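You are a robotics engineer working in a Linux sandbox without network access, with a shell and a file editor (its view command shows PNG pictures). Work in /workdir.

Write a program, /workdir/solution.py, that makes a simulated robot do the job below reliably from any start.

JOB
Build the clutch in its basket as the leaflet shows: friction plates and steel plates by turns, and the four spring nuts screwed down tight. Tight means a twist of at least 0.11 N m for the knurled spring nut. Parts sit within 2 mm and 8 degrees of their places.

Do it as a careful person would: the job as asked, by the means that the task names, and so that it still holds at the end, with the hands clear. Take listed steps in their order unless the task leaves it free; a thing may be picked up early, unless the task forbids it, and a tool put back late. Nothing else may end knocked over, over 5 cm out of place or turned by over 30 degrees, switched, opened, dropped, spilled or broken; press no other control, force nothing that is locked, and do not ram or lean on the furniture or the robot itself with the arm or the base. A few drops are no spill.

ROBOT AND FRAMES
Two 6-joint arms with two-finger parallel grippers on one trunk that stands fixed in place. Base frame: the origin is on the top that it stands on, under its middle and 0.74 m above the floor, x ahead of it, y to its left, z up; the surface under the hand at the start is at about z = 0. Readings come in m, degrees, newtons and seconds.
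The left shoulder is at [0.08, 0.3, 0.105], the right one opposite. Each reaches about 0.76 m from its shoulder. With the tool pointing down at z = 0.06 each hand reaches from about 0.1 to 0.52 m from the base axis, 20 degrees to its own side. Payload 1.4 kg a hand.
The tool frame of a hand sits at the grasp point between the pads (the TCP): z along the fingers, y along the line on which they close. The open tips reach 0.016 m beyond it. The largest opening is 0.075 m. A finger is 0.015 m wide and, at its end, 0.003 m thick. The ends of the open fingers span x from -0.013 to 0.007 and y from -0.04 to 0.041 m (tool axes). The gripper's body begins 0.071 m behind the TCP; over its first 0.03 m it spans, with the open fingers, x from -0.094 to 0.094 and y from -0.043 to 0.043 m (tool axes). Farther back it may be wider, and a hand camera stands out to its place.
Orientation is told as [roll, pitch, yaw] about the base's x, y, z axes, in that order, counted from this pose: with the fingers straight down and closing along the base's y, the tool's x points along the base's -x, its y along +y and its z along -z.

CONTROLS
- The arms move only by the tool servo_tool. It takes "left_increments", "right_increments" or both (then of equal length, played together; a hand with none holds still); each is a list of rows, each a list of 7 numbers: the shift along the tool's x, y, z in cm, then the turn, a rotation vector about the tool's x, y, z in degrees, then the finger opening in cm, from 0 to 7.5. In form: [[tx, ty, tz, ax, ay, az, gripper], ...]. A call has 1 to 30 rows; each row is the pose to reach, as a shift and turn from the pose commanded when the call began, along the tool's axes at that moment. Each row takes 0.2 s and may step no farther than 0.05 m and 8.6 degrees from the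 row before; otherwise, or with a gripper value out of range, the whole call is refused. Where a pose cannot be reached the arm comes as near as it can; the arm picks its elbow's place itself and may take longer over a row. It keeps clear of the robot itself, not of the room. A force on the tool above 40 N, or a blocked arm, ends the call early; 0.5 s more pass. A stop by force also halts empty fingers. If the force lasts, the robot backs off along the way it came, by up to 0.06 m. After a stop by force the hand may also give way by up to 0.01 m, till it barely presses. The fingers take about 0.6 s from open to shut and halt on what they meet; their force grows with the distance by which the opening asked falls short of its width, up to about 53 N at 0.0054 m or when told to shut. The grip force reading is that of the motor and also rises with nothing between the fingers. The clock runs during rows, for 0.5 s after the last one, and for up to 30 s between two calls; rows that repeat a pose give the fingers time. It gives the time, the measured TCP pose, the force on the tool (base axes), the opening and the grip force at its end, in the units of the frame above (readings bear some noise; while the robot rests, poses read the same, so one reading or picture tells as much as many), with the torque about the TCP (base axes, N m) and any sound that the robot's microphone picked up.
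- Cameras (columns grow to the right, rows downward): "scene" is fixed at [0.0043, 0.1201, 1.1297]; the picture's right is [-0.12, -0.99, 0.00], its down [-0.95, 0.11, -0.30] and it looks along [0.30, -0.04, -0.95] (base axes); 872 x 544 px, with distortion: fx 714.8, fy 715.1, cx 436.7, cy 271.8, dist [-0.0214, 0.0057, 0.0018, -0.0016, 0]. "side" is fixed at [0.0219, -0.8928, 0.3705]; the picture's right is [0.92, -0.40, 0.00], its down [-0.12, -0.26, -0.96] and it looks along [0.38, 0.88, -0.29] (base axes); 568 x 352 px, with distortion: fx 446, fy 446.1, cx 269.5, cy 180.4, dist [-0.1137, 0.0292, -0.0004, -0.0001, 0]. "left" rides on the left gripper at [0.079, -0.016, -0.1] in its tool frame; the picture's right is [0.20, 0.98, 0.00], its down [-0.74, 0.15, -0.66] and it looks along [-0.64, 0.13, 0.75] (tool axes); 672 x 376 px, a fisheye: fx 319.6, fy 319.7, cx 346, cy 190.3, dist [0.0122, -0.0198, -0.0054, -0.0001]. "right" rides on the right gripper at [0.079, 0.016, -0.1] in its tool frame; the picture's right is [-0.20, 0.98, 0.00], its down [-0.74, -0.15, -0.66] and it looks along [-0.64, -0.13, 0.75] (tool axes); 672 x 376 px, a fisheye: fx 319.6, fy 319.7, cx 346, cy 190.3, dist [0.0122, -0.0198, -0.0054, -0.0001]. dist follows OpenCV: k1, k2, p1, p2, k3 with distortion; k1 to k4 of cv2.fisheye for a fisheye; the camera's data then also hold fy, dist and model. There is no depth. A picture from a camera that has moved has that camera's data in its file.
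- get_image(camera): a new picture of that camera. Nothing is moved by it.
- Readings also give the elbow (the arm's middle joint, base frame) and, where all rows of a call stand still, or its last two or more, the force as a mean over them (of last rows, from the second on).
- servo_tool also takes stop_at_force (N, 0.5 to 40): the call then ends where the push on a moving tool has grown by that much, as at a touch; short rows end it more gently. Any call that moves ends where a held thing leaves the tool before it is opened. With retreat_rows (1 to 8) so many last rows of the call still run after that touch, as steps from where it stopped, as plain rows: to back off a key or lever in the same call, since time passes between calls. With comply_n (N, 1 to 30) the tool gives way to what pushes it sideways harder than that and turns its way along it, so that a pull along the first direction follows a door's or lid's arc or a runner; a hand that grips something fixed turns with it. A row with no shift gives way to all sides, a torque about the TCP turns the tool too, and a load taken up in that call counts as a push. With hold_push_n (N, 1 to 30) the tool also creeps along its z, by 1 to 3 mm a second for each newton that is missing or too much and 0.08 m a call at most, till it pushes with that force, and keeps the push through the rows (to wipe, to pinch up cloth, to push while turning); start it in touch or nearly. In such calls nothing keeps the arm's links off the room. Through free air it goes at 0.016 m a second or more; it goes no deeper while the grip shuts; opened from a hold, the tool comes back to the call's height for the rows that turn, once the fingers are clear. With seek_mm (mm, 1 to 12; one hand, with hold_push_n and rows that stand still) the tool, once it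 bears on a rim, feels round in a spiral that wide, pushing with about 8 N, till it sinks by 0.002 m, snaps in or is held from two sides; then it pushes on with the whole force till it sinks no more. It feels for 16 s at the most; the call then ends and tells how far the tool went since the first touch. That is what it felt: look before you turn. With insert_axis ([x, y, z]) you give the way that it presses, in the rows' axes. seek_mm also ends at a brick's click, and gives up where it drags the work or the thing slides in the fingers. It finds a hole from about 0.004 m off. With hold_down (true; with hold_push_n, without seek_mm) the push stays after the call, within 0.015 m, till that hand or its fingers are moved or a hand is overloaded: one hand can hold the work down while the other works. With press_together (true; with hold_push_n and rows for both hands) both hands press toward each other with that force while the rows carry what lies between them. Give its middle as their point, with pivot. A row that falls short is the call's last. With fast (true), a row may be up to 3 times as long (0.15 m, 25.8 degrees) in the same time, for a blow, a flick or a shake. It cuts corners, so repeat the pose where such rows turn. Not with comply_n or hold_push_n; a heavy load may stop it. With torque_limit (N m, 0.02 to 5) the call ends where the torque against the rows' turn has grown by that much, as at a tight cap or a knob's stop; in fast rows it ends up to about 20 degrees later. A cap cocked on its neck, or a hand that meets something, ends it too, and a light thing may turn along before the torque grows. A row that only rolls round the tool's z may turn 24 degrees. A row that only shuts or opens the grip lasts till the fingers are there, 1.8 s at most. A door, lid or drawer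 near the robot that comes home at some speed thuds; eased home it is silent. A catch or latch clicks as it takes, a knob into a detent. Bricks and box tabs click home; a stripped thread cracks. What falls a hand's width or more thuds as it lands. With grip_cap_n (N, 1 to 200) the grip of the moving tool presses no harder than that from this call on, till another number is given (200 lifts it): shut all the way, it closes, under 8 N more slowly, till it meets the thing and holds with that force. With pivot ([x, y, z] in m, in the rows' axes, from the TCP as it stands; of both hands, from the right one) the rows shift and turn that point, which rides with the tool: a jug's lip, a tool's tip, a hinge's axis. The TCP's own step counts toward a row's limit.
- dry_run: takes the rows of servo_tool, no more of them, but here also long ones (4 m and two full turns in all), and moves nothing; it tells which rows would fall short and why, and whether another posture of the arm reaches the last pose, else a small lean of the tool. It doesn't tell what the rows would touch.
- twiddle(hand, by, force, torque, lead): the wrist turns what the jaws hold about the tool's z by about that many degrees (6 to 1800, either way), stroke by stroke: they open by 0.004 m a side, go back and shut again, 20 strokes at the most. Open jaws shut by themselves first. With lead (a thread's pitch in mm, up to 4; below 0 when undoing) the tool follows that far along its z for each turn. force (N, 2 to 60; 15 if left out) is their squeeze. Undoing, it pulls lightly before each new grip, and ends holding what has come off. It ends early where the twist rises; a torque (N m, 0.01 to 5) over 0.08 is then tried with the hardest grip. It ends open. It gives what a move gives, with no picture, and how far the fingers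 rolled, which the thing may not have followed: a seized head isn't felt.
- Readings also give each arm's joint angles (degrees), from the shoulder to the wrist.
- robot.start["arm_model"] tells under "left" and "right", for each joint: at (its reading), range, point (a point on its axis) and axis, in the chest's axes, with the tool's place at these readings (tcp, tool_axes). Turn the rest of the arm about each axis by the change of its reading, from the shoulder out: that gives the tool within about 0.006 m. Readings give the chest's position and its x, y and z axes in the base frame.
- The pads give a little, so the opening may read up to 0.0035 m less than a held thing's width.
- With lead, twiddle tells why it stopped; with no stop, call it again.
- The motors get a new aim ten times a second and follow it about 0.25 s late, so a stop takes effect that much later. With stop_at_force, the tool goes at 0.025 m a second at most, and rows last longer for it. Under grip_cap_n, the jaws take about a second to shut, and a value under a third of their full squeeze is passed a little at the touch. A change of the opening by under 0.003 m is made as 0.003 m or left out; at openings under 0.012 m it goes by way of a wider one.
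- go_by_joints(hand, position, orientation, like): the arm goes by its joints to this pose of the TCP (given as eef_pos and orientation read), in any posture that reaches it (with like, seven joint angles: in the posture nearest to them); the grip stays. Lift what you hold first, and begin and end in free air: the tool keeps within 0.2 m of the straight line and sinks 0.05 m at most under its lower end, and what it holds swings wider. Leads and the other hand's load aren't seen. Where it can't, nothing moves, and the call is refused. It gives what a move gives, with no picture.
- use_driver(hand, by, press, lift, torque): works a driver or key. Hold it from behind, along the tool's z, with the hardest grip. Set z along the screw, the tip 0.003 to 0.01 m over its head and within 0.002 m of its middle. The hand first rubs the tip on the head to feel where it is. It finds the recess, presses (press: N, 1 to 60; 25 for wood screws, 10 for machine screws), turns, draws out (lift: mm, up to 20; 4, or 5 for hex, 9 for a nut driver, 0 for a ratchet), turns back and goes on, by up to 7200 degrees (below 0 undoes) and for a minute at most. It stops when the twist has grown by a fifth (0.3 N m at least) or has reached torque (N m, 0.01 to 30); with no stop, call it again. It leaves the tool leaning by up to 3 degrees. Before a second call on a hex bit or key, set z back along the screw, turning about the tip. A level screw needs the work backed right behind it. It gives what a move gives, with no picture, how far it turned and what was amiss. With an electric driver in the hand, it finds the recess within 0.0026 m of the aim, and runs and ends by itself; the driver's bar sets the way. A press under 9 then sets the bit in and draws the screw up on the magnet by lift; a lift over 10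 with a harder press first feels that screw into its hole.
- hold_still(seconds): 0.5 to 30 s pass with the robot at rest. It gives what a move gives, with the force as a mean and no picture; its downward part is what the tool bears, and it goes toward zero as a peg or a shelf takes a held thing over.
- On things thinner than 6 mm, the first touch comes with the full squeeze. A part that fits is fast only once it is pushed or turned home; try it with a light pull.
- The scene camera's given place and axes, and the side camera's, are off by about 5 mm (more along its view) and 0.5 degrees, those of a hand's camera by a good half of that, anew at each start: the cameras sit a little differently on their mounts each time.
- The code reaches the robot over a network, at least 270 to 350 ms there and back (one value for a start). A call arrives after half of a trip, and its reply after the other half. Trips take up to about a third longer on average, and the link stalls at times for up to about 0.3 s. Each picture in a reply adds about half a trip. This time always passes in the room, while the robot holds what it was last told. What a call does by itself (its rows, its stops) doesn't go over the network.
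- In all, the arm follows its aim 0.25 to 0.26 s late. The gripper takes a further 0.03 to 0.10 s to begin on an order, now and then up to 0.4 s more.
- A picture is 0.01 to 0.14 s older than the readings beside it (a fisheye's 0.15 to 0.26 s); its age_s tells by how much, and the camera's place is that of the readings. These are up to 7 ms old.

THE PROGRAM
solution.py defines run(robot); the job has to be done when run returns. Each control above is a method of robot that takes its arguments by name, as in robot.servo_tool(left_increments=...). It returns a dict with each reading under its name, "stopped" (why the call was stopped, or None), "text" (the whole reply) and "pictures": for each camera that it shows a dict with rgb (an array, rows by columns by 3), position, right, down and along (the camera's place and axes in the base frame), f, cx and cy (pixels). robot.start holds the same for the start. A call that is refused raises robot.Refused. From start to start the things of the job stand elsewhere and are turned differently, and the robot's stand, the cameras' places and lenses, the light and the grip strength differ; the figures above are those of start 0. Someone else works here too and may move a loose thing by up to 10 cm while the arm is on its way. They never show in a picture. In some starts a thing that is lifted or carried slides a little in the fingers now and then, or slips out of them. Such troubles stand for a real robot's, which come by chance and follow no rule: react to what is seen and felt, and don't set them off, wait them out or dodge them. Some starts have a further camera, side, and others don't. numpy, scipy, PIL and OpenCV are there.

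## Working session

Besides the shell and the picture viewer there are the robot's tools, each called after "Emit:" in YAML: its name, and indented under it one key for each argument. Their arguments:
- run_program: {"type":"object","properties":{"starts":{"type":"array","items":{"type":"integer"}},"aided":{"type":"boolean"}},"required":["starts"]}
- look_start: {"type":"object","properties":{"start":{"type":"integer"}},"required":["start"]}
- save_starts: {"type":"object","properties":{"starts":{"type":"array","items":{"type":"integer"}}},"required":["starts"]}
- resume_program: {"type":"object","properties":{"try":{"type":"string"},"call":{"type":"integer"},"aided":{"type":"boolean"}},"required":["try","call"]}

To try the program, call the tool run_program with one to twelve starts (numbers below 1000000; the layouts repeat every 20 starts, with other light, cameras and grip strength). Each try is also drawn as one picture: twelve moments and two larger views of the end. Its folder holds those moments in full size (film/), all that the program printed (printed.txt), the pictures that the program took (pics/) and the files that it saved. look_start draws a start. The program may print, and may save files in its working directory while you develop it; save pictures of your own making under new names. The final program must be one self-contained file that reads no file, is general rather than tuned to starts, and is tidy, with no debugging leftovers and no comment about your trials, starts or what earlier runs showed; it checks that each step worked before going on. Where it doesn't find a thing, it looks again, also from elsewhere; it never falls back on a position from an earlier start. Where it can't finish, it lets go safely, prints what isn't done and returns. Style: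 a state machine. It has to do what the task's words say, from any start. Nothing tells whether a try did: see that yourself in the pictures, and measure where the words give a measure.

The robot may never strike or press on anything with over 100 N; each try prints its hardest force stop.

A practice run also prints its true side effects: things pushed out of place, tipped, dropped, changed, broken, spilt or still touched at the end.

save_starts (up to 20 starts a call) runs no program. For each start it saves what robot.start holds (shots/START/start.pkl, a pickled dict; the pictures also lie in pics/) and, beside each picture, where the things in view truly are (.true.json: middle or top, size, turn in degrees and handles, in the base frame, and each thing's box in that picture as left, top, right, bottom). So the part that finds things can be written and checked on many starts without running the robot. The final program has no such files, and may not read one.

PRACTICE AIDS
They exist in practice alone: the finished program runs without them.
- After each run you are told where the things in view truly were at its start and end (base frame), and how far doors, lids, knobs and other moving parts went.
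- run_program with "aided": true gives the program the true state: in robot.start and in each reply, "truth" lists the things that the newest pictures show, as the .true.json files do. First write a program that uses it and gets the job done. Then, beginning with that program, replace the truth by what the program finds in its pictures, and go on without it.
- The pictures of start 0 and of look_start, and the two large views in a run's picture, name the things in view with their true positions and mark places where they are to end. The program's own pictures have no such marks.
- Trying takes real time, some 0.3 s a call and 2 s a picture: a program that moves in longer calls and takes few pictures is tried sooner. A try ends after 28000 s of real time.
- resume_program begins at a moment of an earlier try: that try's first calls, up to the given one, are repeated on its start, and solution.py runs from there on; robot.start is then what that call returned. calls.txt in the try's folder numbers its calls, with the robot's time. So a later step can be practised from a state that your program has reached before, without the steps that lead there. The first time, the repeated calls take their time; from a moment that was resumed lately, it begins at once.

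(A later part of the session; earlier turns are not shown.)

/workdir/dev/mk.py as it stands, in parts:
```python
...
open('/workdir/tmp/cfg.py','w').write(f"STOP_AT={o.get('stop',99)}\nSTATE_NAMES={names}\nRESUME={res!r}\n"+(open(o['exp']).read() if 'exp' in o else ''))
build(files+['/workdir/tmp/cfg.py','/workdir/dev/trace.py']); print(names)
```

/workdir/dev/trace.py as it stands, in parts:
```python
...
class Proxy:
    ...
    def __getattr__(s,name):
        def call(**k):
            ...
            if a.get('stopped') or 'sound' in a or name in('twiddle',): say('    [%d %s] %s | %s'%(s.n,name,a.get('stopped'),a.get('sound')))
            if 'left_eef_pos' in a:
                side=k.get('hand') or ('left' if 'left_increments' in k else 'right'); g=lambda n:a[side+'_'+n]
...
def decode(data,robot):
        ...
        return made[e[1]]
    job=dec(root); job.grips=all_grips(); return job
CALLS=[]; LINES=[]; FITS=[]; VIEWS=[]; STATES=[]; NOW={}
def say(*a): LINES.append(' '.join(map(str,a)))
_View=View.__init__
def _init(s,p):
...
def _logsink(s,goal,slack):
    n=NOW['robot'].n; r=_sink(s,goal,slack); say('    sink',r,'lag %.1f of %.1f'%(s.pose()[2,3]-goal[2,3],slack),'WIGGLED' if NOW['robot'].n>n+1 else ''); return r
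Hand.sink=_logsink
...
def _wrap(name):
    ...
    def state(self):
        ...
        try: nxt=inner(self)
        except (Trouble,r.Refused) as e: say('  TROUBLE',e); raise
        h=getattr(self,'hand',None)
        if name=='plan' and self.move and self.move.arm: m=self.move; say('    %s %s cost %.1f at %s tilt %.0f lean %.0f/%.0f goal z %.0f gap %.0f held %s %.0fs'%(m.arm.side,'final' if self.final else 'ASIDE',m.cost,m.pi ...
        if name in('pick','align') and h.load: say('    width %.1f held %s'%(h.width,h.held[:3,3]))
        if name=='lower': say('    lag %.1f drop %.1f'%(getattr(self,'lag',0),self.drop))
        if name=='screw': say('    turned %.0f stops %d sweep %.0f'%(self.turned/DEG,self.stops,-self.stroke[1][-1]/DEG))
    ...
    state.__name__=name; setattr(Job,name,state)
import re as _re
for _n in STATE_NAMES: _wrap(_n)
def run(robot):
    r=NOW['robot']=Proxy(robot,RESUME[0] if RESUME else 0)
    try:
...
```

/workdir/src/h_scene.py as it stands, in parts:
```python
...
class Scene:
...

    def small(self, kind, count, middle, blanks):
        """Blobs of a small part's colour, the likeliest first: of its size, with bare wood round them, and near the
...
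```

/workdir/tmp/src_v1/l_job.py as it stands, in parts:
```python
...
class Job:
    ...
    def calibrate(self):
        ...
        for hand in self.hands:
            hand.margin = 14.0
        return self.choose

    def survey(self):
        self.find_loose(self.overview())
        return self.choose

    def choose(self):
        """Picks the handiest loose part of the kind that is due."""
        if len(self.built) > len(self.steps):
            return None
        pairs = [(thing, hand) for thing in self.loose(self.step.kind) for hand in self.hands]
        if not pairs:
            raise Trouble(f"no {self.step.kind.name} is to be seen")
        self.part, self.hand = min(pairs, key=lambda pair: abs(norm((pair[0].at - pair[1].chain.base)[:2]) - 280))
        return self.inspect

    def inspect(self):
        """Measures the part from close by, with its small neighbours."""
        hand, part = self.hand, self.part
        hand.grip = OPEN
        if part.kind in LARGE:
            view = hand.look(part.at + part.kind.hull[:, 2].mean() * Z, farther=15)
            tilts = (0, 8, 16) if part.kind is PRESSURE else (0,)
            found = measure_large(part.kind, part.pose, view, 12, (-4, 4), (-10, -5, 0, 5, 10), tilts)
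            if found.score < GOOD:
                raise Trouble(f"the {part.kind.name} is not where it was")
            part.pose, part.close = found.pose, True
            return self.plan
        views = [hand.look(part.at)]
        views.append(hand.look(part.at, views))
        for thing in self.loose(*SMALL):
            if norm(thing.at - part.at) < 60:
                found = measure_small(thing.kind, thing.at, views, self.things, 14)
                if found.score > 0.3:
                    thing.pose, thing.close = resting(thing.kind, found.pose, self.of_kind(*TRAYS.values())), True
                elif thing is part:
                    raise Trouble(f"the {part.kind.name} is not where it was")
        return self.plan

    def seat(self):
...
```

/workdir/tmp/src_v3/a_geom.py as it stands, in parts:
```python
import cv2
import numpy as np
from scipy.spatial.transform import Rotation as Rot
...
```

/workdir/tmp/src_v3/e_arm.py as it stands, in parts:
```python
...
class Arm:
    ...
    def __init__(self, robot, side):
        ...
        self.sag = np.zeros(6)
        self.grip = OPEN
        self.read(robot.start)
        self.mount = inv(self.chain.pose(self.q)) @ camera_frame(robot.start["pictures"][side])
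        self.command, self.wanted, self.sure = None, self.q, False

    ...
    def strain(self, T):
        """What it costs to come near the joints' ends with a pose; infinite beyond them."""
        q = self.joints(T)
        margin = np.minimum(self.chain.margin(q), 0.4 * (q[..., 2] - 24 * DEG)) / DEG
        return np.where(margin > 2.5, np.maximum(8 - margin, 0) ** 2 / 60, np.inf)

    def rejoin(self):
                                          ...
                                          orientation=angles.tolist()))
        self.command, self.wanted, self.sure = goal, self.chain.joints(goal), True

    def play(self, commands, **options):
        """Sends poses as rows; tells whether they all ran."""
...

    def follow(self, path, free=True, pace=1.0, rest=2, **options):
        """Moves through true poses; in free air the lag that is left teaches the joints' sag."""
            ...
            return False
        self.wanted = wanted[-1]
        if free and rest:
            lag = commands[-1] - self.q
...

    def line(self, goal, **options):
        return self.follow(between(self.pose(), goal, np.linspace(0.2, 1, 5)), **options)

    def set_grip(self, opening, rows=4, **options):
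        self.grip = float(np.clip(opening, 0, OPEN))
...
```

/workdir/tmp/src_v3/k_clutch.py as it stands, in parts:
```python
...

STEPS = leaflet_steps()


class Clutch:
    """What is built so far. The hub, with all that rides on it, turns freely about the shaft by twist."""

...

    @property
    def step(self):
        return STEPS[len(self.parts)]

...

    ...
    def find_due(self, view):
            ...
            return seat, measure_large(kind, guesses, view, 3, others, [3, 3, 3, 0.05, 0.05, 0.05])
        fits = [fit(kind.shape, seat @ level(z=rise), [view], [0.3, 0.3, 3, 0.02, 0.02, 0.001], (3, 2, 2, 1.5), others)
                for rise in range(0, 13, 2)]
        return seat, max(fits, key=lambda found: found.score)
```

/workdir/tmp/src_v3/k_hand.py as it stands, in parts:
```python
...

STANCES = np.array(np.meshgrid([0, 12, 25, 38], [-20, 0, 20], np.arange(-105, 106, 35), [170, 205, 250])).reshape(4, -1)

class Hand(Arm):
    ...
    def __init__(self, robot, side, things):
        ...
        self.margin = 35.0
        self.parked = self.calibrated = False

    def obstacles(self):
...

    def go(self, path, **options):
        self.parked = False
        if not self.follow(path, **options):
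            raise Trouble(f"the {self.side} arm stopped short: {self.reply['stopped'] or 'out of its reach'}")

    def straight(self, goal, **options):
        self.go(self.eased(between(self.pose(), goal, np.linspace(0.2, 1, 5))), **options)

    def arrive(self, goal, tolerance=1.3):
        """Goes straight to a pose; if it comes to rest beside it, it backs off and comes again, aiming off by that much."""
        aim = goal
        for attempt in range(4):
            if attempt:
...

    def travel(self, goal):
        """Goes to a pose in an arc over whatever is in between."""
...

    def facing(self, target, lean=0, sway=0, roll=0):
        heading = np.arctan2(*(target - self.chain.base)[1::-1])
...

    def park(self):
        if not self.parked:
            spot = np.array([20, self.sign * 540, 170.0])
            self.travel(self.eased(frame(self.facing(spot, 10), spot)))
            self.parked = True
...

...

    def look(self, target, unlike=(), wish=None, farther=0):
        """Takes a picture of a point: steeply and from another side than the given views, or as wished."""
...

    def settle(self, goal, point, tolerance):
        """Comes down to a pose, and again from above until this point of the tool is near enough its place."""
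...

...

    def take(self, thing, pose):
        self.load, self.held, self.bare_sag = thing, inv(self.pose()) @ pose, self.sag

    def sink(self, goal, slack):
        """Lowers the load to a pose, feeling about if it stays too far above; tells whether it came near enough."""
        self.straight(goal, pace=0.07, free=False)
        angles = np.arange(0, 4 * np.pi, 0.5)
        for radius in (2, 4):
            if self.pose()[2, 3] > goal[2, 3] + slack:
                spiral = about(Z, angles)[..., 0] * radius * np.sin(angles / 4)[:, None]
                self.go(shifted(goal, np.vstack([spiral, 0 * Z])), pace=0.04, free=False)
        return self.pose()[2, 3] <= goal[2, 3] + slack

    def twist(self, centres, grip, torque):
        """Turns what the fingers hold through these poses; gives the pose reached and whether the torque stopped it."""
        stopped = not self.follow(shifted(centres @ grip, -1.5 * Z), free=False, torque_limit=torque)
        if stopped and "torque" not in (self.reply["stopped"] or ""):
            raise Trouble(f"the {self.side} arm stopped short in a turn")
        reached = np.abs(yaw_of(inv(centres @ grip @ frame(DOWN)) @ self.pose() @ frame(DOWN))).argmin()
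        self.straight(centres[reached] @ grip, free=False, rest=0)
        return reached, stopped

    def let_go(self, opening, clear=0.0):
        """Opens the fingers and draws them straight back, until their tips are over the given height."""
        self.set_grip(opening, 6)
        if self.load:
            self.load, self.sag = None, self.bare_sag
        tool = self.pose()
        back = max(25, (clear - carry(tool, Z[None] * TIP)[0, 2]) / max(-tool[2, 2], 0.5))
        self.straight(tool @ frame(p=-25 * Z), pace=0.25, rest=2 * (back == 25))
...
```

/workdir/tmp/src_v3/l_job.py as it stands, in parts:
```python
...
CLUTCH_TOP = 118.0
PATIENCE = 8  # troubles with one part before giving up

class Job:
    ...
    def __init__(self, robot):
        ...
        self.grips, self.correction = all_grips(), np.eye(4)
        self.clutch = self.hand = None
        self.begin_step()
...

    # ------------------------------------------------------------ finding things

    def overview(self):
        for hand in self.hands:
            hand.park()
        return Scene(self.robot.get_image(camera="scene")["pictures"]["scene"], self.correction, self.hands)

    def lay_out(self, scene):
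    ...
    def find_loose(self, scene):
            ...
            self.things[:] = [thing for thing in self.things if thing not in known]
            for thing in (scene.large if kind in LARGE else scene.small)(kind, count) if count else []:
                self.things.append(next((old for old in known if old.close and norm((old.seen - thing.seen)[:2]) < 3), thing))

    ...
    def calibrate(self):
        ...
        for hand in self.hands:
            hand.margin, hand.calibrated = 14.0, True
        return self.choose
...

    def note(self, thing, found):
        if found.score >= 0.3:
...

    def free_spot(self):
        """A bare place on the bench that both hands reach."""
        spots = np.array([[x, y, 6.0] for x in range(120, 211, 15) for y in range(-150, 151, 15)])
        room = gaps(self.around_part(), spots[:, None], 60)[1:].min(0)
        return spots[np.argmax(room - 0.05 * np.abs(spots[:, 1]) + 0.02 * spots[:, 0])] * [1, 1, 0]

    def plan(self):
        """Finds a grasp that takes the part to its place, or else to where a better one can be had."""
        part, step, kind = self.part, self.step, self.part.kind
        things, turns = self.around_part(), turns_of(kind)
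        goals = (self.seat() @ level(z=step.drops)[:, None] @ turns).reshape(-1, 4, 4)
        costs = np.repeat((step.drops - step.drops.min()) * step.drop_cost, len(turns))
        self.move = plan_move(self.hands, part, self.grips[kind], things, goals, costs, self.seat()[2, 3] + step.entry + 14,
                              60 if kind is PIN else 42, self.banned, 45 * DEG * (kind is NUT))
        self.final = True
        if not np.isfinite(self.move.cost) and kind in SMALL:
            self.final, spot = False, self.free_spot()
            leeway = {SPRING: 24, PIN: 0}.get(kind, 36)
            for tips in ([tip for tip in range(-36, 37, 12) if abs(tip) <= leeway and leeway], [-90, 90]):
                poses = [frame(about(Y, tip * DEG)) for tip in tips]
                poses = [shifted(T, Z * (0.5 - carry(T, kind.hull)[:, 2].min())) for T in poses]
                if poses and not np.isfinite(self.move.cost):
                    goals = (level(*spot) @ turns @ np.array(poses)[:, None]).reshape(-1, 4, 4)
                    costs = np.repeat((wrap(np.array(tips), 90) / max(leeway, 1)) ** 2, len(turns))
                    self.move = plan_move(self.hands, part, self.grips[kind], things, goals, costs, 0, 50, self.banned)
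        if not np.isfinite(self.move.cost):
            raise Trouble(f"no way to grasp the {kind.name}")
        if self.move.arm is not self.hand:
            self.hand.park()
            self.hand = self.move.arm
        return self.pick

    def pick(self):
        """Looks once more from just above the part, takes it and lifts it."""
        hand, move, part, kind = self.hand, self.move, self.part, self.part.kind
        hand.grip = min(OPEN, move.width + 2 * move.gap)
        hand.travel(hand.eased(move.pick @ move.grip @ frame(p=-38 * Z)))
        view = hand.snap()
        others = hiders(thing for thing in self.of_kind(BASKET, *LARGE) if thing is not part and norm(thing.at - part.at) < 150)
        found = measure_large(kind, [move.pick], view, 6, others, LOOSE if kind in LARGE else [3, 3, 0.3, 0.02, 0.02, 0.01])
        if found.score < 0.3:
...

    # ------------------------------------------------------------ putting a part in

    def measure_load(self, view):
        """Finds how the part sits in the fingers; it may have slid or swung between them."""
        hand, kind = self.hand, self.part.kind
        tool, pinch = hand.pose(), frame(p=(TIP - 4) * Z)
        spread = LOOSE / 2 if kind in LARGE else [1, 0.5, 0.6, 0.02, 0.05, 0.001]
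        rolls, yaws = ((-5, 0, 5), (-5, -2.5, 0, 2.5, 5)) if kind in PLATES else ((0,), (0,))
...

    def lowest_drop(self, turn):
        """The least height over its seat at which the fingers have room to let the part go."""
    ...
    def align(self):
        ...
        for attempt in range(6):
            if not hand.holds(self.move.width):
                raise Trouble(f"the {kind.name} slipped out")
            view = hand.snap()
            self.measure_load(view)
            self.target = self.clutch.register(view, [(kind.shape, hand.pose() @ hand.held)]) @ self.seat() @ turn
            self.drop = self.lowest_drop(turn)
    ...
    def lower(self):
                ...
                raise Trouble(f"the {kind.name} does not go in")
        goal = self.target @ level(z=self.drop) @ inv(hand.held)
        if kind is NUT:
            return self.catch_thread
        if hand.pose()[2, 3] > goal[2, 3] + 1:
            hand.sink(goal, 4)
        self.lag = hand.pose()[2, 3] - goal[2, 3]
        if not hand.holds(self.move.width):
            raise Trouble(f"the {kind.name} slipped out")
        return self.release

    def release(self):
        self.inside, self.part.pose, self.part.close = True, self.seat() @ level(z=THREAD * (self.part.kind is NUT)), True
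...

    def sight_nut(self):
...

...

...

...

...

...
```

View /workdir/tmp/a.png

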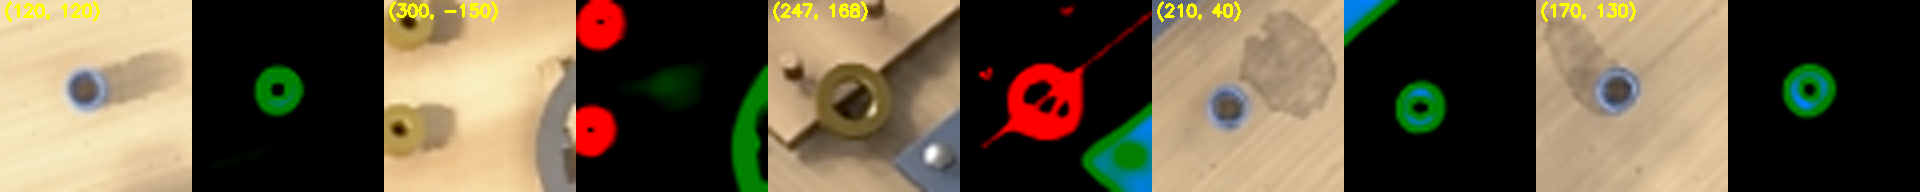

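```bash
cd /workdir && cat > tmp/ed.py <<'E'
def sub(f,a,b,n=1):
    p='/workdir/src/'+f if not f.startswith('/') else f; s=open(p).read(); assert s.count(a)>=1,(f,a); open(p,'w').write(s.replace(a,b) if n==0 else s.replace(a,b,n))
def cut(f,a,b,new):
    p='/workdir/src/'+f if not f.startswith('/') else f; s=open(p).read(); i=s.index(a); j=s.index(b,i+1) if b else len(s); open(p,'w').write(s[:i]+new+s[j:])
E
python3 - <<'E'
import sys; sys.path.insert(0,'/workdir/tmp')
from ed import *
cut('h_scene.py','    def small(self',None,'''    def patches(self, kind, colour, least):
        """The patches of a colour: how unlike a small part on bare wood each is, its place and its outline."""
        share = self.view.colour(colour) * self.open
        if colour == "grey":
            share = share * (cv2.dilate(self.view.colour("blue") * self.open, np.ones((5, 5))) < 0.8)
        for contour in cv2.findContours((share > least).astype(np.uint8), cv2.RETR_EXTERNAL, cv2.CHAIN_APPROX_NONE)[0]:
            if len(contour) >= 8:
                rim = self.view.ground(contour[:, 0], TRAY_TOP + 5)
                centre, sides, _ = cv2.minAreaRect(rim[:, :2].astype(np.float32))
                at = np.r_[centre, TRAY_TOP + 5]
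                probes = self.view.pixels(at + np.vstack([0 * Z, np.c_[around(kind.size + 8, 0, 24), np.zeros(24)]]))
                probes = tuple(np.clip(probes.round().astype(int), 0, self.view.size - 1).T[::-1])
                wood = np.maximum(self.view.colour("wood")[probes], 0.7 * (self.open[probes] == 0))[1:].mean()
                light, hollow = self.view.tone[probes].mean(1), share[probes][0] < 0.6
                miss = abs(min(sides) + 1 - 2 * kind.radius) + max(0, max(sides) - 2 * kind.size) + 14 * max(0, 0.8 - wood)
                miss += 4 * (hollow if kind is PIN else colour != kind.colour and not hollow)
                yield miss + 3 * (colour == "grey" and light[0] > 0.95 * np.median(light[1:])), at, rim

    def small(self, kind, count, middle, blanks):
        """The likeliest places of a small part, near the middle of the work and off the blanks, where a closer
        look has found nothing. From straight above, a spring is a pale ring."""
        trials = [(kind.colour, 0.5, 0), (kind.colour, 0.2, 2), (kind.colour, 0.8, 2)] + [("grey", 0.5, 4)] * (kind is SPRING)
        ranked = [(miss + doubt + max(0, norm(at - middle) - 480) / 10 + 5 * sum(norm((at - blank)[:2]) < 15 for blank in blanks), at, rim)
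                  for colour, least, doubt in trials for miss, at, rim in self.patches(kind, colour, least)]
        found = []
        for miss, at, rim in sorted(ranked, key=lambda item: item[0]):
            if miss < 8.5 and len(found) < count and all(norm(at - thing.at) > 14 for thing in found):
                self.strike(rim, 3)
                found.append(Thing(kind, level(*at)))
        return found
''')
# ---- arm
sub('e_arm.py','''        self.grip = OPEN
''','''        self.grip = OPEN
        self.barred = []  # postures in which the arm would meet the robot itself
''')
sub('e_arm.py','''"""What it costs to come near the joints' ends with a pose; infinite beyond them."""''','''"""What it costs to come near the joints' ends or a barred posture; infinite beyond them."""''')
sub('e_arm.py','''/ DEG
        return np.where(margin > 2.5''','''/ DEG
        for posture in self.barred:
            margin = np.minimum(margin, 0.2 * norm(q - posture) / DEG)
        return np.where(margin > 2.5''')
cut('e_arm.py','    def play(','    def follow','''    def rows(self, commands):
        steps = to_twist(inv(self.command) @ commands)
        rows = np.c_[steps[:, :3] / 10, steps[:, 3:] / DEG, np.full(len(commands), self.grip / 10)]
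        return {self.side + "_increments": rows.tolist()}

    def falls_short(self, poses):
        """For each of up to 30 true poses on a way, whether the robot's own check finds it out of reach."""
        text = self.robot.dry_run(**self.rows(self.chain.pose(self.joints(poses) + self.sag)))["text"]
        numbers = re.findall(r"\\d+", "".join(re.findall(r"fall short: row ([\\d, ]+)", text)))
        return np.isin(np.arange(len(poses)) + 1, np.array(numbers, int))

    def play(self, commands, **options):
        """Sends poses as rows; tells whether they all ran."""
        for first in range(0, len(commands), 30):
            part = commands[first:first + 30]
            self.read(self.robot.servo_tool(**self.rows(part), **options))
            self.command = part[-1]
            if self.reply["stopped"] or "out of reach" in self.reply["text"]:
                self.command, self.sure = self.chain.pose(self.q), False
                return False
            lag = to_twist(inv(self.command) @ self.chain.pose(self.q))
            if norm(lag[:3]) > 28 or norm(lag[3:]) > 6 * DEG:
                return False
        return True

''')
sub('e_arm.py','self.command, self.wanted, self.sure = None, self.q, False','self.command, self.sure = None, False')
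sub('e_arm.py','self.command, self.wanted, self.sure = goal, self.chain.joints(goal), True','self.command, self.sure = goal, True')
sub('e_arm.py','''        self.wanted = wanted[-1]
''','')
cut('e_arm.py','    def line(','    def set_grip','')
sub('a_geom.py','import cv2\n','import re\n\nimport cv2\n')
# ---- hand
sub('k_hand.py','[0, 12, 25, 38], [-20, 0, 20]','[-14, 0, 12, 25, 38], [-20, 0, 20]')
cut('k_hand.py','    def go(','    def straight','''    def go(self, path, **options):
        """Follows a path; where it is out of reach or blocked, the arm goes back the way it came."""
        self.parked, way = False, np.concatenate([[self.pose()], path])
        if not self.follow(path, **options):
            reason = self.reply["stopped"]
            if not reason:
                if not self.sure:
                    self.barred.append(self.q)
                self.follow(way[norm(self.joints(way) - self.q).argmin()::-1], free=False, pace=0.4)
            raise Trouble(f"the {self.side} arm stopped short: {reason or 'out of reach or blocked'}")

''')
cut('k_hand.py','    def travel(','    def facing','''    def reaches(self, *goals):
        """Whether the arm keeps clear of the robot itself at and around these poses; bars the first where it does not."""
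        jitter = np.c_[around(6, 0, 4), np.zeros(4)]
        for goal in goals:
            way = self.pose(np.linspace(self.q, self.joints(goal), 14)[1:])
            if self.falls_short(np.concatenate([way, shifted(goal, jitter)]))[-5:].any():
                self.barred.append(self.joints(goal))
                return False
        return True

    def route(self, goal, berth):
        """An arc to a pose over whatever is in between, that keeps this far from the arm's foot where it can."""
        way = to_twist(inv(self.pose()) @ goal)
        count = 4 + int(max(norm(way[:3]) / 15, norm(way[3:]) / (7 * DEG)))
        path = self.pose(np.linspace(self.q, self.joints(goal), count))
        out = (path[:, :3, 3] - self.chain.base) * [1, 1, 0]
        slope = (berth - 150) / 8 * np.minimum(np.arange(count), np.arange(count)[::-1])
        path = shifted(path, unit(out) * np.clip(berth - norm(out), 0, slope)[:, None])
        path[:, 0, 3] += np.clip(berth - 40 - path[:, 0, 3], 0, slope) * (np.abs(path[:, 1, 3]) < 300) * (berth > 220)
        lifts = np.arange(0, 190, 10.0)
        raised = self.eased(shifted(path[:, None], lifts[:, None] * Z))
        room = gaps(self.obstacles(), carry(raised, self.cloud()), self.margin + 6 * bool(self.load)).min(0)
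        heights = path[:, 2, 3] + lifts[room.argmax(1)]
        heights = np.maximum.reduce([heights, np.r_[heights[1:], 0], np.r_[0, heights[:-1]]])
        for _ in range(count * count):
            heights[1:-1] = np.maximum(heights[1:-1], (heights[2:] + heights[:-2]) / 2)
        path[:, 2, 3] = heights
        return self.eased(path)

    def travel(self, goal):
        """Goes to a pose by the first route that is within reach."""
        for berth in (215, 260, 310, 360):
            path = self.route(goal, berth)
            if not self.falls_short(path[np.linspace(0, len(path) - 1, min(len(path), 30)).astype(int)]).any():
                break
        else:
            self.barred.append(self.joints(goal))
            raise Trouble(f"the {self.side} arm finds no way to {goal[:3, 3].round()}")
        pace = 0.7 if self.load else 1.0
        if path[0, 2, 3] > self.pose()[2, 3] + 8:
            self.straight(path[0], pace=pace, rest=0)
        if path[-1, 2, 3] > goal[2, 3] + 8:
            self.go(path, pace=pace, rest=0)
            self.straight(goal, pace=0.5)
        else:
            self.go(np.concatenate([path[:-1], [goal]]), pace=pace)

''')
cut('k_hand.py','    def look(','    def settle','''    def stance(self, target, unlike=(), wish=None, farther=0):
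        """A pose to look at a point from, if there is one: steeply and from another side than the given views, or as wished."""
        lean, sway, roll, distance = STANCES
        R = self.facing(target, lean, sway, roll)
        sight = R @ unit(np.array([-0.45, 0.09 * self.sign, 0.89]))
        eyes = target - sight * (distance + farther)[:, None]
        poses = frame(R, eyes - R @ self.eye()[:3, 3])
        costs = 0.2 * awkwardness(self, poses, 50) + (distance - 170) / 60 + 0.5 * (lean < 0)
        if wish is None:
            costs += (np.arccos(-sight[:, 2]) / (45 * DEG)) ** 2 + 0.15 * norm(self.joints(poses) - self.q) + np.abs(sway) / 80
        else:
            costs += np.abs(lean - wish[0]) / 15 + np.abs(roll - wish[1]) / 35 + np.abs(sway) / 10
        for view in unlike:
            costs += np.maximum(45 - np.arccos(np.clip(sight @ unit(target - view.pose[:3, 3]), -1, 1)) / DEG, 0) / 10
        rays = target + (eyes - target)[:, None] * np.linspace(0.12, 0.8, 18)[:, None]
        tall = [thing for thing in self.things if thing.kind not in SMALL and norm((thing.at - target)[:2]) > 20]
        costs += 0.3 * (8 - gaps(tall, rays, 8).min(0))
        costs[gaps(self.obstacles(), carry(poses, self.cloud()), self.margin).min(0) < self.margin] = np.inf
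        for k in np.argsort(costs)[:40]:
            if np.isfinite(costs[k] + self.strain(poses[k])) and self.reaches(poses[k]):
                return poses[k]
        return None

    def look(self, target, unlike=(), **options):
        """Takes a picture of a point; gives None if this hand cannot."""
        pose = self.stance(target, unlike, **options)
        if pose is None:
            return None
        self.travel(pose)
        return self.snap()

''')
cut('k_hand.py','    def take(','    def twist','''    def take(self, thing, pose):
        self.load, self.held, self.bare_sag = thing, inv(self.pose()) @ pose, self.sag

    def circle(self, goal, radius):
        """Feels about in a spiral that ends at a pose."""
        angles = np.arange(0, 4 * np.pi, 0.5)
        spiral = about(Z, angles)[..., 0] * radius * np.sin(angles / 4)[:, None]
        self.go(shifted(goal, np.vstack([spiral, 0 * Z])), pace=0.04, free=False)

    def sink(self, goal, slack):
        """Lowers the load to a pose bit by bit, feeling about where it stays too far above; tells whether it came down."""
        height = max(self.pose()[2, 3] - goal[2, 3], 0.1)
        for aim in shifted(goal, np.linspace(height, 0, 2 + int(height // 13))[1:, None] * Z):
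            self.straight(aim, pace=0.07, free=False)
            for radius in (2, 4):
                if self.pose()[2, 3] > aim[2, 3] + slack:
                    self.circle(aim, radius)
            if self.pose()[2, 3] > aim[2, 3] + slack:
                return False
        return True

''')
sub('k_hand.py','''        self.set_grip(opening, 6)
        if self.load:
            self.load, self.sag = None, self.bare_sag
''','''        self.set_grip(opening, 6)
        if self.load:
            self.load.pose = self.pose() @ self.held
            self.load, self.sag = None, self.bare_sag
''')
# ---- clutch
cut('k_clutch.py','        fits = [fit(kind.shape, seat @ level(z=rise)',None,'''        fits = [fit(kind.shape, seat @ level(z=rise), [view], [0.3, 0.3, 3, 0.02, 0.02, 0.001], (3, 2, 2, 1.5), others)
                for rise in range(0, 13, 2)]
        found = max(fits, key=lambda found: found.score)
        if tint(kind, found.pose, view) < 0.35 or kind is PIN and view.likeness(BORE, seat) > 0.17:
            found.score = 0.0
        return seat, found
''')
sub('k_clutch.py','''STEPS = leaflet_steps()
''','''STEPS = leaflet_steps()
BORE = Shape()  # the bearing's inner ring, which the pin's head covers
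BORE.ring(3.85, 0, 20)
BORE.ring(6.4, 0, 20)
''')
E
cat > tmp/t9.py <<'E'
import sys,glob; sys.path[:0]=['/workdir/dev','/workdir/tmp']
from t7 import *
R={}
for run in sorted(glob.glob('runs/02[13]_*')):
    D=load(run[5:])
    for no,k,T,sc,guess,oth in D['fits']:
        if k in KINDS and KINDS[k] in SMALL and D['views'][no]['state'] in('check','screw','align') and sc>.3:
            v=getview(D,no); s=D['views'][no]['state']
            R.setdefault((k,s),[]).append(tint(KINDS[k],T,v))
            if s=='check' and k in('pin','bearing'): R.setdefault((k,'BORE'),[]).append(v.likeness(BORE,guess if k=='pin' else guess@level(z=6)))
for k in R: print(k,len(R[k]),np.sort(R[k]) if len(R[k])<14 else np.percentile(R[k],[0,5,25,50,100]))
E
python3 tmp/t9.py; python3 tmp/t7.py s '023_*' | grep -v " $"
```

```text
('spacer', 'align') 64 [0.62 0.63 0.65 0.71 0.95]
('spacer', 'check') 15 [0.43 0.44 0.45 0.47 0.51]
('bearing', 'align') 58 [0.29 0.29 0.33 0.62 0.75]
('bearing', 'check') 12 [0.64 0.75 0.8  0.8  0.81 0.81 0.81 0.81 0.82 0.82 0.83 0.86]
('bearing', 'BORE') 12 [0.25 0.28 0.28 0.32 0.35 0.36 0.41 0.41 0.41 0.43 0.48 0.49]
('pin', 'align') 180 [0.   0.03 0.67 0.86 0.98]
('pin', 'check') 11 [0.88 0.9  0.9  0.92 0.97 0.97 0.98 0.98 0.98 1.   1.  ]
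('pin', 'BORE') 11 [0.01 0.02 0.02 0.03 0.03 0.04 0.05 0.05 0.06 0.07 0.44]
('spring', 'align') 175 [0.47 0.77 0.83 0.89 0.97]
('spring', 'check') 35 [0.43 0.47 0.6  0.65 0.73]
('nut', 'align') 11 [0.63 0.65 0.65 0.67 0.67 0.91 0.92 0.96 0.96 0.96 0.98]
('nut', 'screw') 60 [0.64 0.66 0.69 0.75 0.88]
('nut', 'check') 6 [0.7  0.73 0.77 0.83 0.85 0.92]
023_start22 6x spr+[(310, 190)]
023_start25 4x spr+[(120, 120)] | 2x pin+[(520, -190)]-[(120, 120)]
023_start33 15x spr+[(170, 130), (210, 40)] | 19x pin+[(490, -80)]-[(740, -280)] | 4x spr+[(210, 40), (170, 130)]
```

```bash
cd /workdir && python3 - <<'E'
import sys; sys.path.insert(0,'/workdir/tmp')
from ed import *
sub('k_clutch.py','view) < 0.35 or','view) < 0.25 or'); sub('k_clutch.py','> 0.17','> 0.16')
sub('k_hand.py','''        self.parked = self.calibrated = False
''','''        self.bays = [np.array([20, self.sign * 540, 170.0]), np.array([-50, self.sign * 500, 250.0])]
        self.parked = False
''')
sub('k_hand.py','''            spot = np.array([20, self.sign * 540, 170.0])
            self.travel(self.eased(frame(self.facing(spot, 10), spot)))''','''            self.travel(self.eased(frame(self.facing(self.bays[0], 10), self.bays[0])))''')
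f='l_job.py'
sub(f,'PATIENCE = 8  # troubles with one part before giving up','PATIENCE = 12  # setbacks with one part before giving up')
cut(f,'        self.clutch = self.hand = None','    @property\n    def step','''        self.clutch, self.hand, self.calibrated = None, self.hands[0], False
        self.begin_step()

    def begin_step(self):
        self.part = self.move = None
        self.banned, self.snags, self.blanks = [], [], []  # grasps tried, places of trouble, places found empty
        self.setbacks, self.tight = 0, False

    def run(self, state):
        while state and self.setbacks <= PATIENCE:
            state = self.attempt(state)
        if state:
            self.attempt(self.give_up)

    def attempt(self, state):
        try:
            return state()
        except (Trouble, self.robot.Refused, np.linalg.LinAlgError, ValueError, cv2.error) as trouble:
            print(f"{state.__name__}: {trouble}")
            self.setbacks += 1
            return self.recover

''')
sub(f,'''    # ------------------------------------------------------------ finding things
''','''    def use(self, hand):
        if hand is not self.hand:
            self.hand.park()
            self.hand = hand

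    def look(self, target, unlike=(), farther=0):
        """A picture of a point from the hand at work, or else from the other one."""
        for hand in sorted(self.hands, key=lambda hand: hand is not self.hand):
            self.use(hand)
            hand.grip = OPEN
            view = hand.look(target, unlike, farther=farther)
            if view:
                return view
        raise Trouble(f"neither hand can look at {target.round()}")

    def fixtures(self):
        """What cannot be mistaken for a loose small part, as its place is known."""
        return self.built + self.loose(LEAFLET, *LARGE)

    # ------------------------------------------------------------ finding things
''')
sub(f,'''            for thing in (scene.large if kind in LARGE else scene.small)(kind, count) if count else []:
''','''            blanks = self.blanks if kind is self.step.kind else []
            for thing in scene.large(kind, count) if kind in LARGE else scene.small(kind, count, self.clutch.basket.at, blanks):
''')
sub(f,'''            hand.park()
            calibration.fit_mount(hand, views[:6])''','''            hand.park()
            views = [view for view in views if view]
            calibration.fit_mount(hand, views[:6])''')
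cut(f,'''            hand.margin, hand.calibrated = 14.0, True''','    def note(','''            hand.margin = 14.0
        self.calibrated = True
        return self.choose

    def survey(self):
        self.part = None
        self.find_loose(self.overview())
        return self.choose

    def reach_cost(self, point, hand):
        distance = norm((point - hand.chain.base)[:2])
        return max(distance - 280, 2.5 * (230 - distance), 0)

    def choose(self):
        """Picks the handiest loose part of the kind that is due."""
        def effort(part, hand):
            return self.reach_cost(part.at, hand) + 200 * sum(norm(at - part.at) < 20 for at in self.snags)

        pairs = [(part, hand) for part in self.loose(self.step.kind) for hand in self.hands]
        if not pairs:
            return self.search
        self.part, hand = min(pairs, key=lambda pair: effort(*pair))
        self.use(hand)
        return self.inspect

    def spotted(self, kind, spot, view):
        """The pose of a part that a hand's picture shows near a spot, if there is one."""
        known = [thing for thing in self.things if thing.kind in (BASKET, *LARGE, *SMALL)]
        if kind in LARGE:
            guesses = varied(level(*spot[:2]), (0, 9, 18), np.arange(0, kind.period / DEG, 6))
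            found = measure_large(kind, guesses, view, 80, hiders(known))
            poses = [found.pose] * bool(found.score > GOOD)
        else:
            poses = [level(*view.ground(centroid(blob), spot[2])[0]) for blob in find_blobs(kind, spot, view, self.fixtures(), 90)]
        taken = [thing.at for thing in known] + self.blanks
        return next((T for T in poses if all(norm((T[:3, 3] - at)[:2]) > 18 for at in taken)), None)

    def search(self):
        """The hands' cameras go over the clutch and the bench for a part that the scene camera does not show."""
        kind, middle = self.step.kind, self.clutch.basket.at
        spots = [np.array([x, y, 14.0]) for x in (150, 290, 430, 560) for y in range(-420, 421, 140)]
        spots = [spot for spot in spots if gaps(self.things[:3], spot[None], 20)[1:].min() > 15]
        spots.sort(key=lambda spot: norm(spot - (self.snags + [middle])[0]) + 100 * (spot[1] < 0))
        for spot in [self.seat()[:3, 3] * Z + middle] * (kind in SMALL) + spots:
            self.use(min(self.hands, key=lambda hand: self.reach_cost(spot, hand) + 80 * (hand is not self.hand)))
            self.hand.grip = OPEN
            view = self.hand.look(spot, farther=50)
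            pose = self.spotted(kind, spot, view) if view else None
            if pose is not None:
                self.things.append(Thing(kind, pose))
                return self.choose
        self.blanks = []
        self.setbacks += 3
        raise Trouble(f"no {kind.name} is to be seen")

    def inspect(self):
        """Measures the part from close by, with its small neighbours."""
        part, kind = self.part, self.part.kind
        views, found = [], Fit(part.pose)
        while len(views) < (3 if kind in LARGE else 4) and found.score < GOOD:
            if kind in LARGE:
                views.append(self.look(part.at + kind.hull[:, 2].mean() * Z, views, 15))
                rises = (-4, 4) if len(views) == 1 else (-16, -6, 4, 14)
                tilts = (0, 8, 16, 26) if len(views) > 1 else (0, 8, 16) if kind is PRESSURE else (0,)
                turns = np.arange(0, kind.period / DEG, 5 if len(tilts) == 1 else 10)
                found = measure_large(kind, varied(part.pose, rises, turns, tilts), views[-1], 4 + 8 * len(views))
            else:
                views.append(self.look(part.at, views))
                found = measure_small(kind, part.at, views, self.fixtures())
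        if found.score < 0.3:
            self.blanks.append(part.at)
            raise Trouble(f"the {kind.name} is not where it was")
        self.note(part, found)
        for thing in self.loose(*SMALL) if kind in SMALL else []:
            if thing is not part and norm(thing.at - part.at) < 60:
                found = measure_small(thing.kind, thing.at, views, self.fixtures(), 8)
                if norm(found.pose[:3, 3] - part.at) > 10:
                    self.note(thing, found)
        return self.plan

''')
cut(f,'    def free_spot(','    # ------------------------------------------------------------ putting a part in','''    def free_spot(self):
        """A bare place on the bench that both hands reach."""
        spots = np.array([[x, y, 6.0] for x in range(135, 211, 15) for y in range(-150, 151, 15)])
        room = gaps(self.around_part(), spots[:, None], 60)[1:].min(0)
        return spots[np.argmax(room - 0.05 * np.abs(spots[:, 1]) + 0.05 * spots[:, 0])] * [1, 1, 0]

    def best_move(self):
        """The move that takes the part to its place, or else to where a better grasp can be had."""
        part, step, kind = self.part, self.step, self.part.kind
        things, turns = self.around_part(), turns_of(kind)
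        goals = (self.seat() @ level(z=step.drops)[:, None] @ turns).reshape(-1, 4, 4)
        costs = np.repeat((step.drops - step.drops.min()) * step.drop_cost, len(turns))
        move = plan_move(self.hands, part, self.grips[kind], things, goals, costs, self.seat()[2, 3] + step.entry + 14,
                         60 if kind is PIN else 42, self.banned, 45 * DEG * (kind is NUT))
        self.final = np.isfinite(move.cost)
        leeway = {SPRING: 24, PIN: 0}.get(kind, 36)
        for tips in (np.arange(-leeway, leeway + 1, 12), np.array([-90, 90])) if kind in SMALL else ():
            if not np.isfinite(move.cost):
                poses = np.array([shifted(T, Z * (0.5 - carry(T, kind.hull)[:, 2].min())) for T in frame(about(Y, tips * DEG))])
                goals = (level(*self.free_spot()) @ turns @ poses[:, None]).reshape(-1, 4, 4)
                costs = np.repeat((wrap(tips, 90) / max(leeway, 1)) ** 2, len(turns))
                move = plan_move(self.hands, part, self.grips[kind], things, goals, costs, 0, 50, self.banned)
        return move

    def plan(self):
        """Finds a grasp and a move, and has the robot check that the arm keeps clear of itself in them."""
        for _ in range(10):
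            self.move = move = self.best_move()
            if not np.isfinite(move.cost):
                break
            self.use(move.arm)
            tool = move.pick @ move.grip
            if self.hand.reaches(tool, self.hand.eased(tool @ frame(p=-38 * Z)), shifted(tool, 35 * Z), move.goal @ move.grip):
                return self.pick
        raise Trouble(f"no way to grasp the {self.part.kind.name}")

    def pick(self):
        """Looks once more from just above the part, takes it and lifts it."""
        hand, move, part, kind = self.hand, self.move, self.part, self.part.kind
        hand.grip = min(OPEN, move.width + 2 * move.gap)
        hand.travel(hand.eased(move.pick @ move.grip @ frame(p=-38 * Z)))
        others = hiders(thing for thing in self.fixtures() if thing is not part and norm(thing.at - part.at) < 150)
        if kind in LARGE:
            found = measure_large(kind, varied(move.pick, turns=(-10, -5, 0, 5, 10)), hand.snap(), 6, others)
        else:
            found = measure_large(kind, [move.pick], hand.snap(), 6, others, [3, 3, 0.3, 0.02, 0.02, 0.01])
        if found.score < 0.3:
            raise Trouble(f"the {kind.name} is not where it was")
        move.pick = found.pose
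        self.banned.append(move.pick @ move.grip)
        hand.straight(move.pick @ move.grip @ frame(p=-18 * Z), pace=0.4)
        hand.arrive(move.pick @ move.grip)
        if not hand.squeeze(move.width):
            raise Trouble(f"the fingers missed the {kind.name}")
        hand.take(part, move.pick)
        if kind in SMALL:
            hand.held[1, 3] = inv(move.grip)[1, 3]
        self.grasped, self.lifted, self.retries = hand.held, shifted(hand.pose(), 35 * Z), 0
        hand.straight(self.lifted, pace=0.25)
        return self.study_load

    def mind_load(self):
        if not self.hand.holds(self.move.width):
            raise Trouble(f"the {self.part.kind.name} slipped out")

    def measure_load(self, view):
        """Finds how the part sits in the fingers; it may have slid or swung between them."""
        hand, kind = self.hand, self.part.kind
        tool, pinch = hand.pose(), frame(p=(TIP - 4) * Z)
        if kind in LARGE:
            held, slides, radius, spread = hand.held, [0], 6, LOOSE / 2
        else:
            held, slides, radius, spread = self.grasped, np.arange(-6, 6.1, 1.5), 0, [1, 0.5, 0.6, 0.02, 0.05, 0.001]
        rolls, yaws = ((-5, 0, 5), (-5, -2.5, 0, 2.5, 5)) if kind in PLATES else ((0,), (0,))
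        swings = np.array([[roll, pitch, yaw] for roll in rolls for pitch in range(-20, 21, 5) for yaw in yaws]) * DEG
        slid, swung = tool @ frame(p=np.outer(slides, X)), pinch @ frame(rotation(swings)) @ inv(pinch)
        found = measure_large(kind, slid @ held, view, radius, (), spread)
        other = measure_large(kind, (slid[:, None] @ swung @ held).reshape(-1, 4, 4), view, radius, (), spread)
        found = other if other.score > found.score + 0.05 else found
        if found.score < 0.25:
            raise Trouble(f"the {kind.name} is not to be made out in the fingers")
        hand.held = inv(tool) @ found.pose

    def study_load(self):
        """Sees how a small part sits in the fingers while there is plain wood behind it."""
        self.mind_load()
        if self.part.kind in SMALL:
            self.measure_load(self.hand.snap())
            self.grasped = self.hand.held
        return self.align if self.final else self.set_aside

    def put_down(self, pose):
        hand, part = self.hand, self.part
        hand.travel(hand.eased(shifted(pose @ inv(hand.held), 25 * Z)))
        hand.arrive(pose @ inv(hand.held))
        hand.let_go(min(OPEN, self.move.width + 2 * self.move.gap))
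        if part.kind in SMALL:
            part.pose, part.close = level(*part.at[:2], max(10, part.at[2] - 5)), False

    def set_aside(self):
        """Puts the part down on a bare place, to take it anew."""
        self.put_down(self.move.goal)
        self.banned = []
        self.setbacks += 1
        return self.inspect

''')
cut(f,'    def measure_load(self, view):\n        """Finds how the part sits in the fingers; it may have slid or swung between them."""\n        hand, kind = self.hand, self.part.kind\n        tool, pinch = hand.pose(), frame(p=(TIP - 4) * Z)\n        spread =','    def lowest_drop','')
sub(f,'''            if not hand.holds(self.move.width):
                raise Trouble(f"the {kind.name} slipped out")
            view = hand.snap()
            self.measure_load(view)
''','''            self.mind_load()
            view = hand.snap()
            if kind is not PIN:  # the dark pin is lost against the bearing
                self.measure_load(view)
''')
cut(f,'''        goal = self.target @ level(z=self.drop) @ inv(hand.held)
        if kind is NUT:''','    def sight_nut','''        if kind is NUT:
            return self.catch_thread
        goal = self.target @ level(z=self.drop) @ inv(hand.held)
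        if hand.pose()[2, 3] > goal[2, 3] + 1 and not hand.sink(goal, 4):
            if self.drop + hand.pose()[2, 3] - goal[2, 3] > step.entry - min(step.entry / 2, 12):
                raise Trouble(f"the {kind.name} does not go in")
            hand.straight(hand.pose(), free=False)
        self.mind_load()
        return self.release

    def release(self):
        self.hand.let_go(self.move.width + 4, CLUTCH_TOP)
        self.part.pose, self.part.close = self.seat() @ level(z=THREAD * (self.part.kind is NUT)), True
        return self.reach_nut if self.part.kind is NUT else self.check

''')
cut(f,'    def check(self):','    def finish(self)','''    def check(self):
        """Looks whether the part sits in its place."""
        kind, views, sightings = self.part.kind, [], []
        for _ in range(3):
            views.append(self.look(self.seat()[:3, 3], views))
            seat, found = self.clutch.find_due(views[-1])
            miss = to_twist(inv(seat) @ found.pose)
            if found.score > 0.3 and norm(miss[:2]) < 2 and norm(miss[3:5]) < 2.5 * DEG:
                if abs(miss[2]) < 2 and (self.tight or kind is not NUT):
                    self.clutch.add(self.part)
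                    self.begin_step()
                    return self.survey if len(self.clutch.parts) < len(STEPS) else self.finish
                if kind is NUT and miss[2] < THREAD + 1.2:
                    self.use(self.move.arm)
                    return self.reach_nut
            sightings.append(Fit(self.seat() @ inv(seat) @ found.pose, found.score))
        if kind in SMALL:
            sightings.append(measure_small(kind, self.seat()[:3, 3], views, self.fixtures(), 60))
        self.astray = max(sightings, key=lambda found: found.score)
        return self.mend

    # ------------------------------------------------------------ troubles and the end

    def mend(self):
        """A plate that hangs is pressed home; any other part that has gone astray is taken again."""
        self.setbacks += 1
        if self.astray.score < 0.3:
            self.things.remove(self.part)
            self.snags.append(self.clutch.basket.at)
            return self.survey
        self.part.pose, self.part.close, self.tight = self.astray.pose, True, False
        off = self.part.at - self.seat()[:3, 3]
        return self.press if self.part.kind in PLATES and norm(off[:2]) < 6 and self.setbacks % 4 else self.plan

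    def press(self):
        """The shut fingers bear on a plate's highest side, draw it toward its place and push it down."""
        plate, kind = self.part, self.part.kind
        spots = level(yaw=np.arange(0, 360, 10) * DEG) @ level(47.8, 0, kind.hull[:, 2].max())
        fingers = [level(yaw=side * np.pi / 2) @ frame(about(Y, lean * DEG) @ DOWN) @ frame(p=-TIP * Z)
                   for side in (1, -1) for lean in (-15, 0, 15)]

        def tools(pose):
            tips = pose @ spots
            return level(*tips[:, :3, 3].T, yaw_of(tips))[:, None] @ fingers

        heights, poses = (plate.pose @ spots)[:, 2, 3], tools(plate.pose)
        costs = crowding(self.around_part(), shifted(poses, -3 * Z).reshape(-1, 4, 4), (0,), -1, 3).reshape(poses.shape[:2])
        costs = np.array([0.3 * costs + awkwardness(hand, poses, 30) + (heights.max() - heights)[:, None] for hand in self.hands])
        if not np.isfinite(costs.min()):
            return self.plan
        arm, spot, finger = np.unravel_index(costs.argmin(), costs.shape)
        self.use(self.hands[arm])
        hand = self.hand
        hand.grip = 0
        hand.travel(shifted(poses[spot, finger], 25 * Z))
        offset = self.clutch.register(hand.snap(), [(kind.shape, plate.pose)])
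        pose, seat = offset @ plate.pose, offset @ self.seat()
        home = seat @ level(yaw=yaw_of(inv(seat) @ pose) - wrap(yaw_of(inv(seat) @ pose), kind.period)) @ spots[spot]
        draw = (1.5 * (home - pose @ spots[spot])[:3, 3] + 2.5 * home[:3, 0]) * [1, 1, 0]
        touch = shifted(tools(pose)[spot, finger], -0.4 * draw)
        hand.arrive(shifted(touch, 4 * Z))
        hand.go(shifted(touch, [-3 * Z, draw - 4 * Z, draw - 8 * Z]), pace=0.05, free=False)
        hand.circle(shifted(touch, 0.7 * draw - 9 * Z), 2.5)
        hand.let_go(0, CLUTCH_TOP)
        return self.check

    def free_hands(self):
        """Lets go of whatever is not safely held, and lifts the hands clear."""
        for hand in self.hands:
            if hand.load and hand.holds(self.move.width):
                hand.straight(hand.eased(shifted(hand.pose(), 30 * Z)), pace=0.25)
            elif not hand.parked and hand.command is not None:
                hand.let_go(hand.grip or hand.width + 6, CLUTCH_TOP)
            if not hand.sure:
                hand.rejoin()

    def recover(self):
        """Gets the hands free and takes the step up again."""
        self.free_hands()
        if not self.calibrated:
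            for hand in self.hands:
                hand.bays.reverse()
                hand.parked = False
            return self.set_out
        if self.hand.load:
            self.retries += 1
            if self.retries < 3:
                self.hand.travel(self.lifted)
                return self.study_load
            self.put_down(self.move.pick)
        if self.part is None:
            return self.survey
        off = self.part.at - self.clutch.basket.at
        if self.move and norm(off[:2]) < 100 and off[2] > 30:
            self.part.pose, self.part.close = self.seat(), True
            return self.check
        self.snags.insert(0, self.part.at)
        self.part.close = False
        return self.survey

    def give_up(self):
        """Puts back what is held, takes the hands away and tells what is left."""
        done = len(self.clutch.parts) if self.clutch else 0
        print("Not done:", ", ".join(step.kind.name for step in STEPS[done:]))
        self.free_hands()
        if self.hand.load:
            self.put_down(self.move.pick)
        for hand in self.hands:
            hand.park()

''')
# tracer
t='/workdir/dev/trace.py'
sub(t,'''        except (Trouble,r.Refused) as e: say('  TROUBLE',e); raise
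''','''        except (Trouble,r.Refused) as e: say('  TROUBLE',e); raise
        except Exception: say('  TROUBLE',traceback.format_exc()); raise
''')
sub(t,"say('    lag %.1f drop %.1f'%(getattr(self,'lag',0),self.drop))","say('    drop %.1f'%self.drop)")
sub(t,"if name in('pick','align') and h.load","if name in('pick','align','study_load') and h.load")
sub(t,"'WIGGLED' if NOW['robot'].n>n+1 else ''","'calls %d'%(NOW['robot'].n-n)")
sub(t,"            if 'left_eef_pos' in a:","            if name=='dry_run' and 'short' in a['text']: say('    [%d dry] %s'%(s.n,a['text'][:120]))\n            if 'left_eef_pos' in a and name!='dry_run':")
sub(t,"job=dec(root); job.grips=all_grips(); return job","""job=dec(root); job.grips=all_grips()
    for k,v in dict(setbacks=0,blanks=[],calibrated=True,retries=0).items(): job.__dict__.setdefault(k,v)
    for h in job.hands: h.__dict__.setdefault('barred',[]); h.__dict__.setdefault('bays',[np.array([20,h.sign*540,170.])])
    return job""")
E
python3 dev/mk.py stop=7 resume=023_start25:170 state=check; awk '/^170 /{p=1} p' runs/023_start25/trace.txt | grep -v basket | head -8 | cut -c1-140; grep -c . solution.py
```

```text
resume at (170, 'check', 4)
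['align', 'calibrate', 'catch_thread', 'check', 'choose', 'finish', 'inspect', 'lower', 'mend', 'pick', 'plan', 'press', 'reach_nut', 'recover', 'release', 'screw', 'search', 'set_aside', 'set_out', 'study_load', 'survey']
170 t437 check 
    v44 steel pl 0.67 n170 d [-0.3 -0.2  2.1] [ 17.  -16.6   0.4]
    DUE v44 steel plate 0.67 n170 [-0.3  0.3 10.1] [10.  -4.5 -0.3] twist -0.4
    v45 steel pl 0.47 n195 d [-0.9  0.6  4.6] [ 14.7 -11.9  -0.2]
    DUE v45 steel plate 0.47 n195 [ 0.6  0.9 12.6] [ 7.7  0.2 -1. ] twist -0.3
    v46 steel pl 0.69 n154 d [-0.7 -1.3  3.2] [ 17.2 -16.5   0. ]
    DUE v46 steel plate 0.69 n154 [-1.3  0.7 11.2] [10.1 -4.5 -0.8] twist -0.1
  TROUBLE the steel plate does not sit in its place
2043
```

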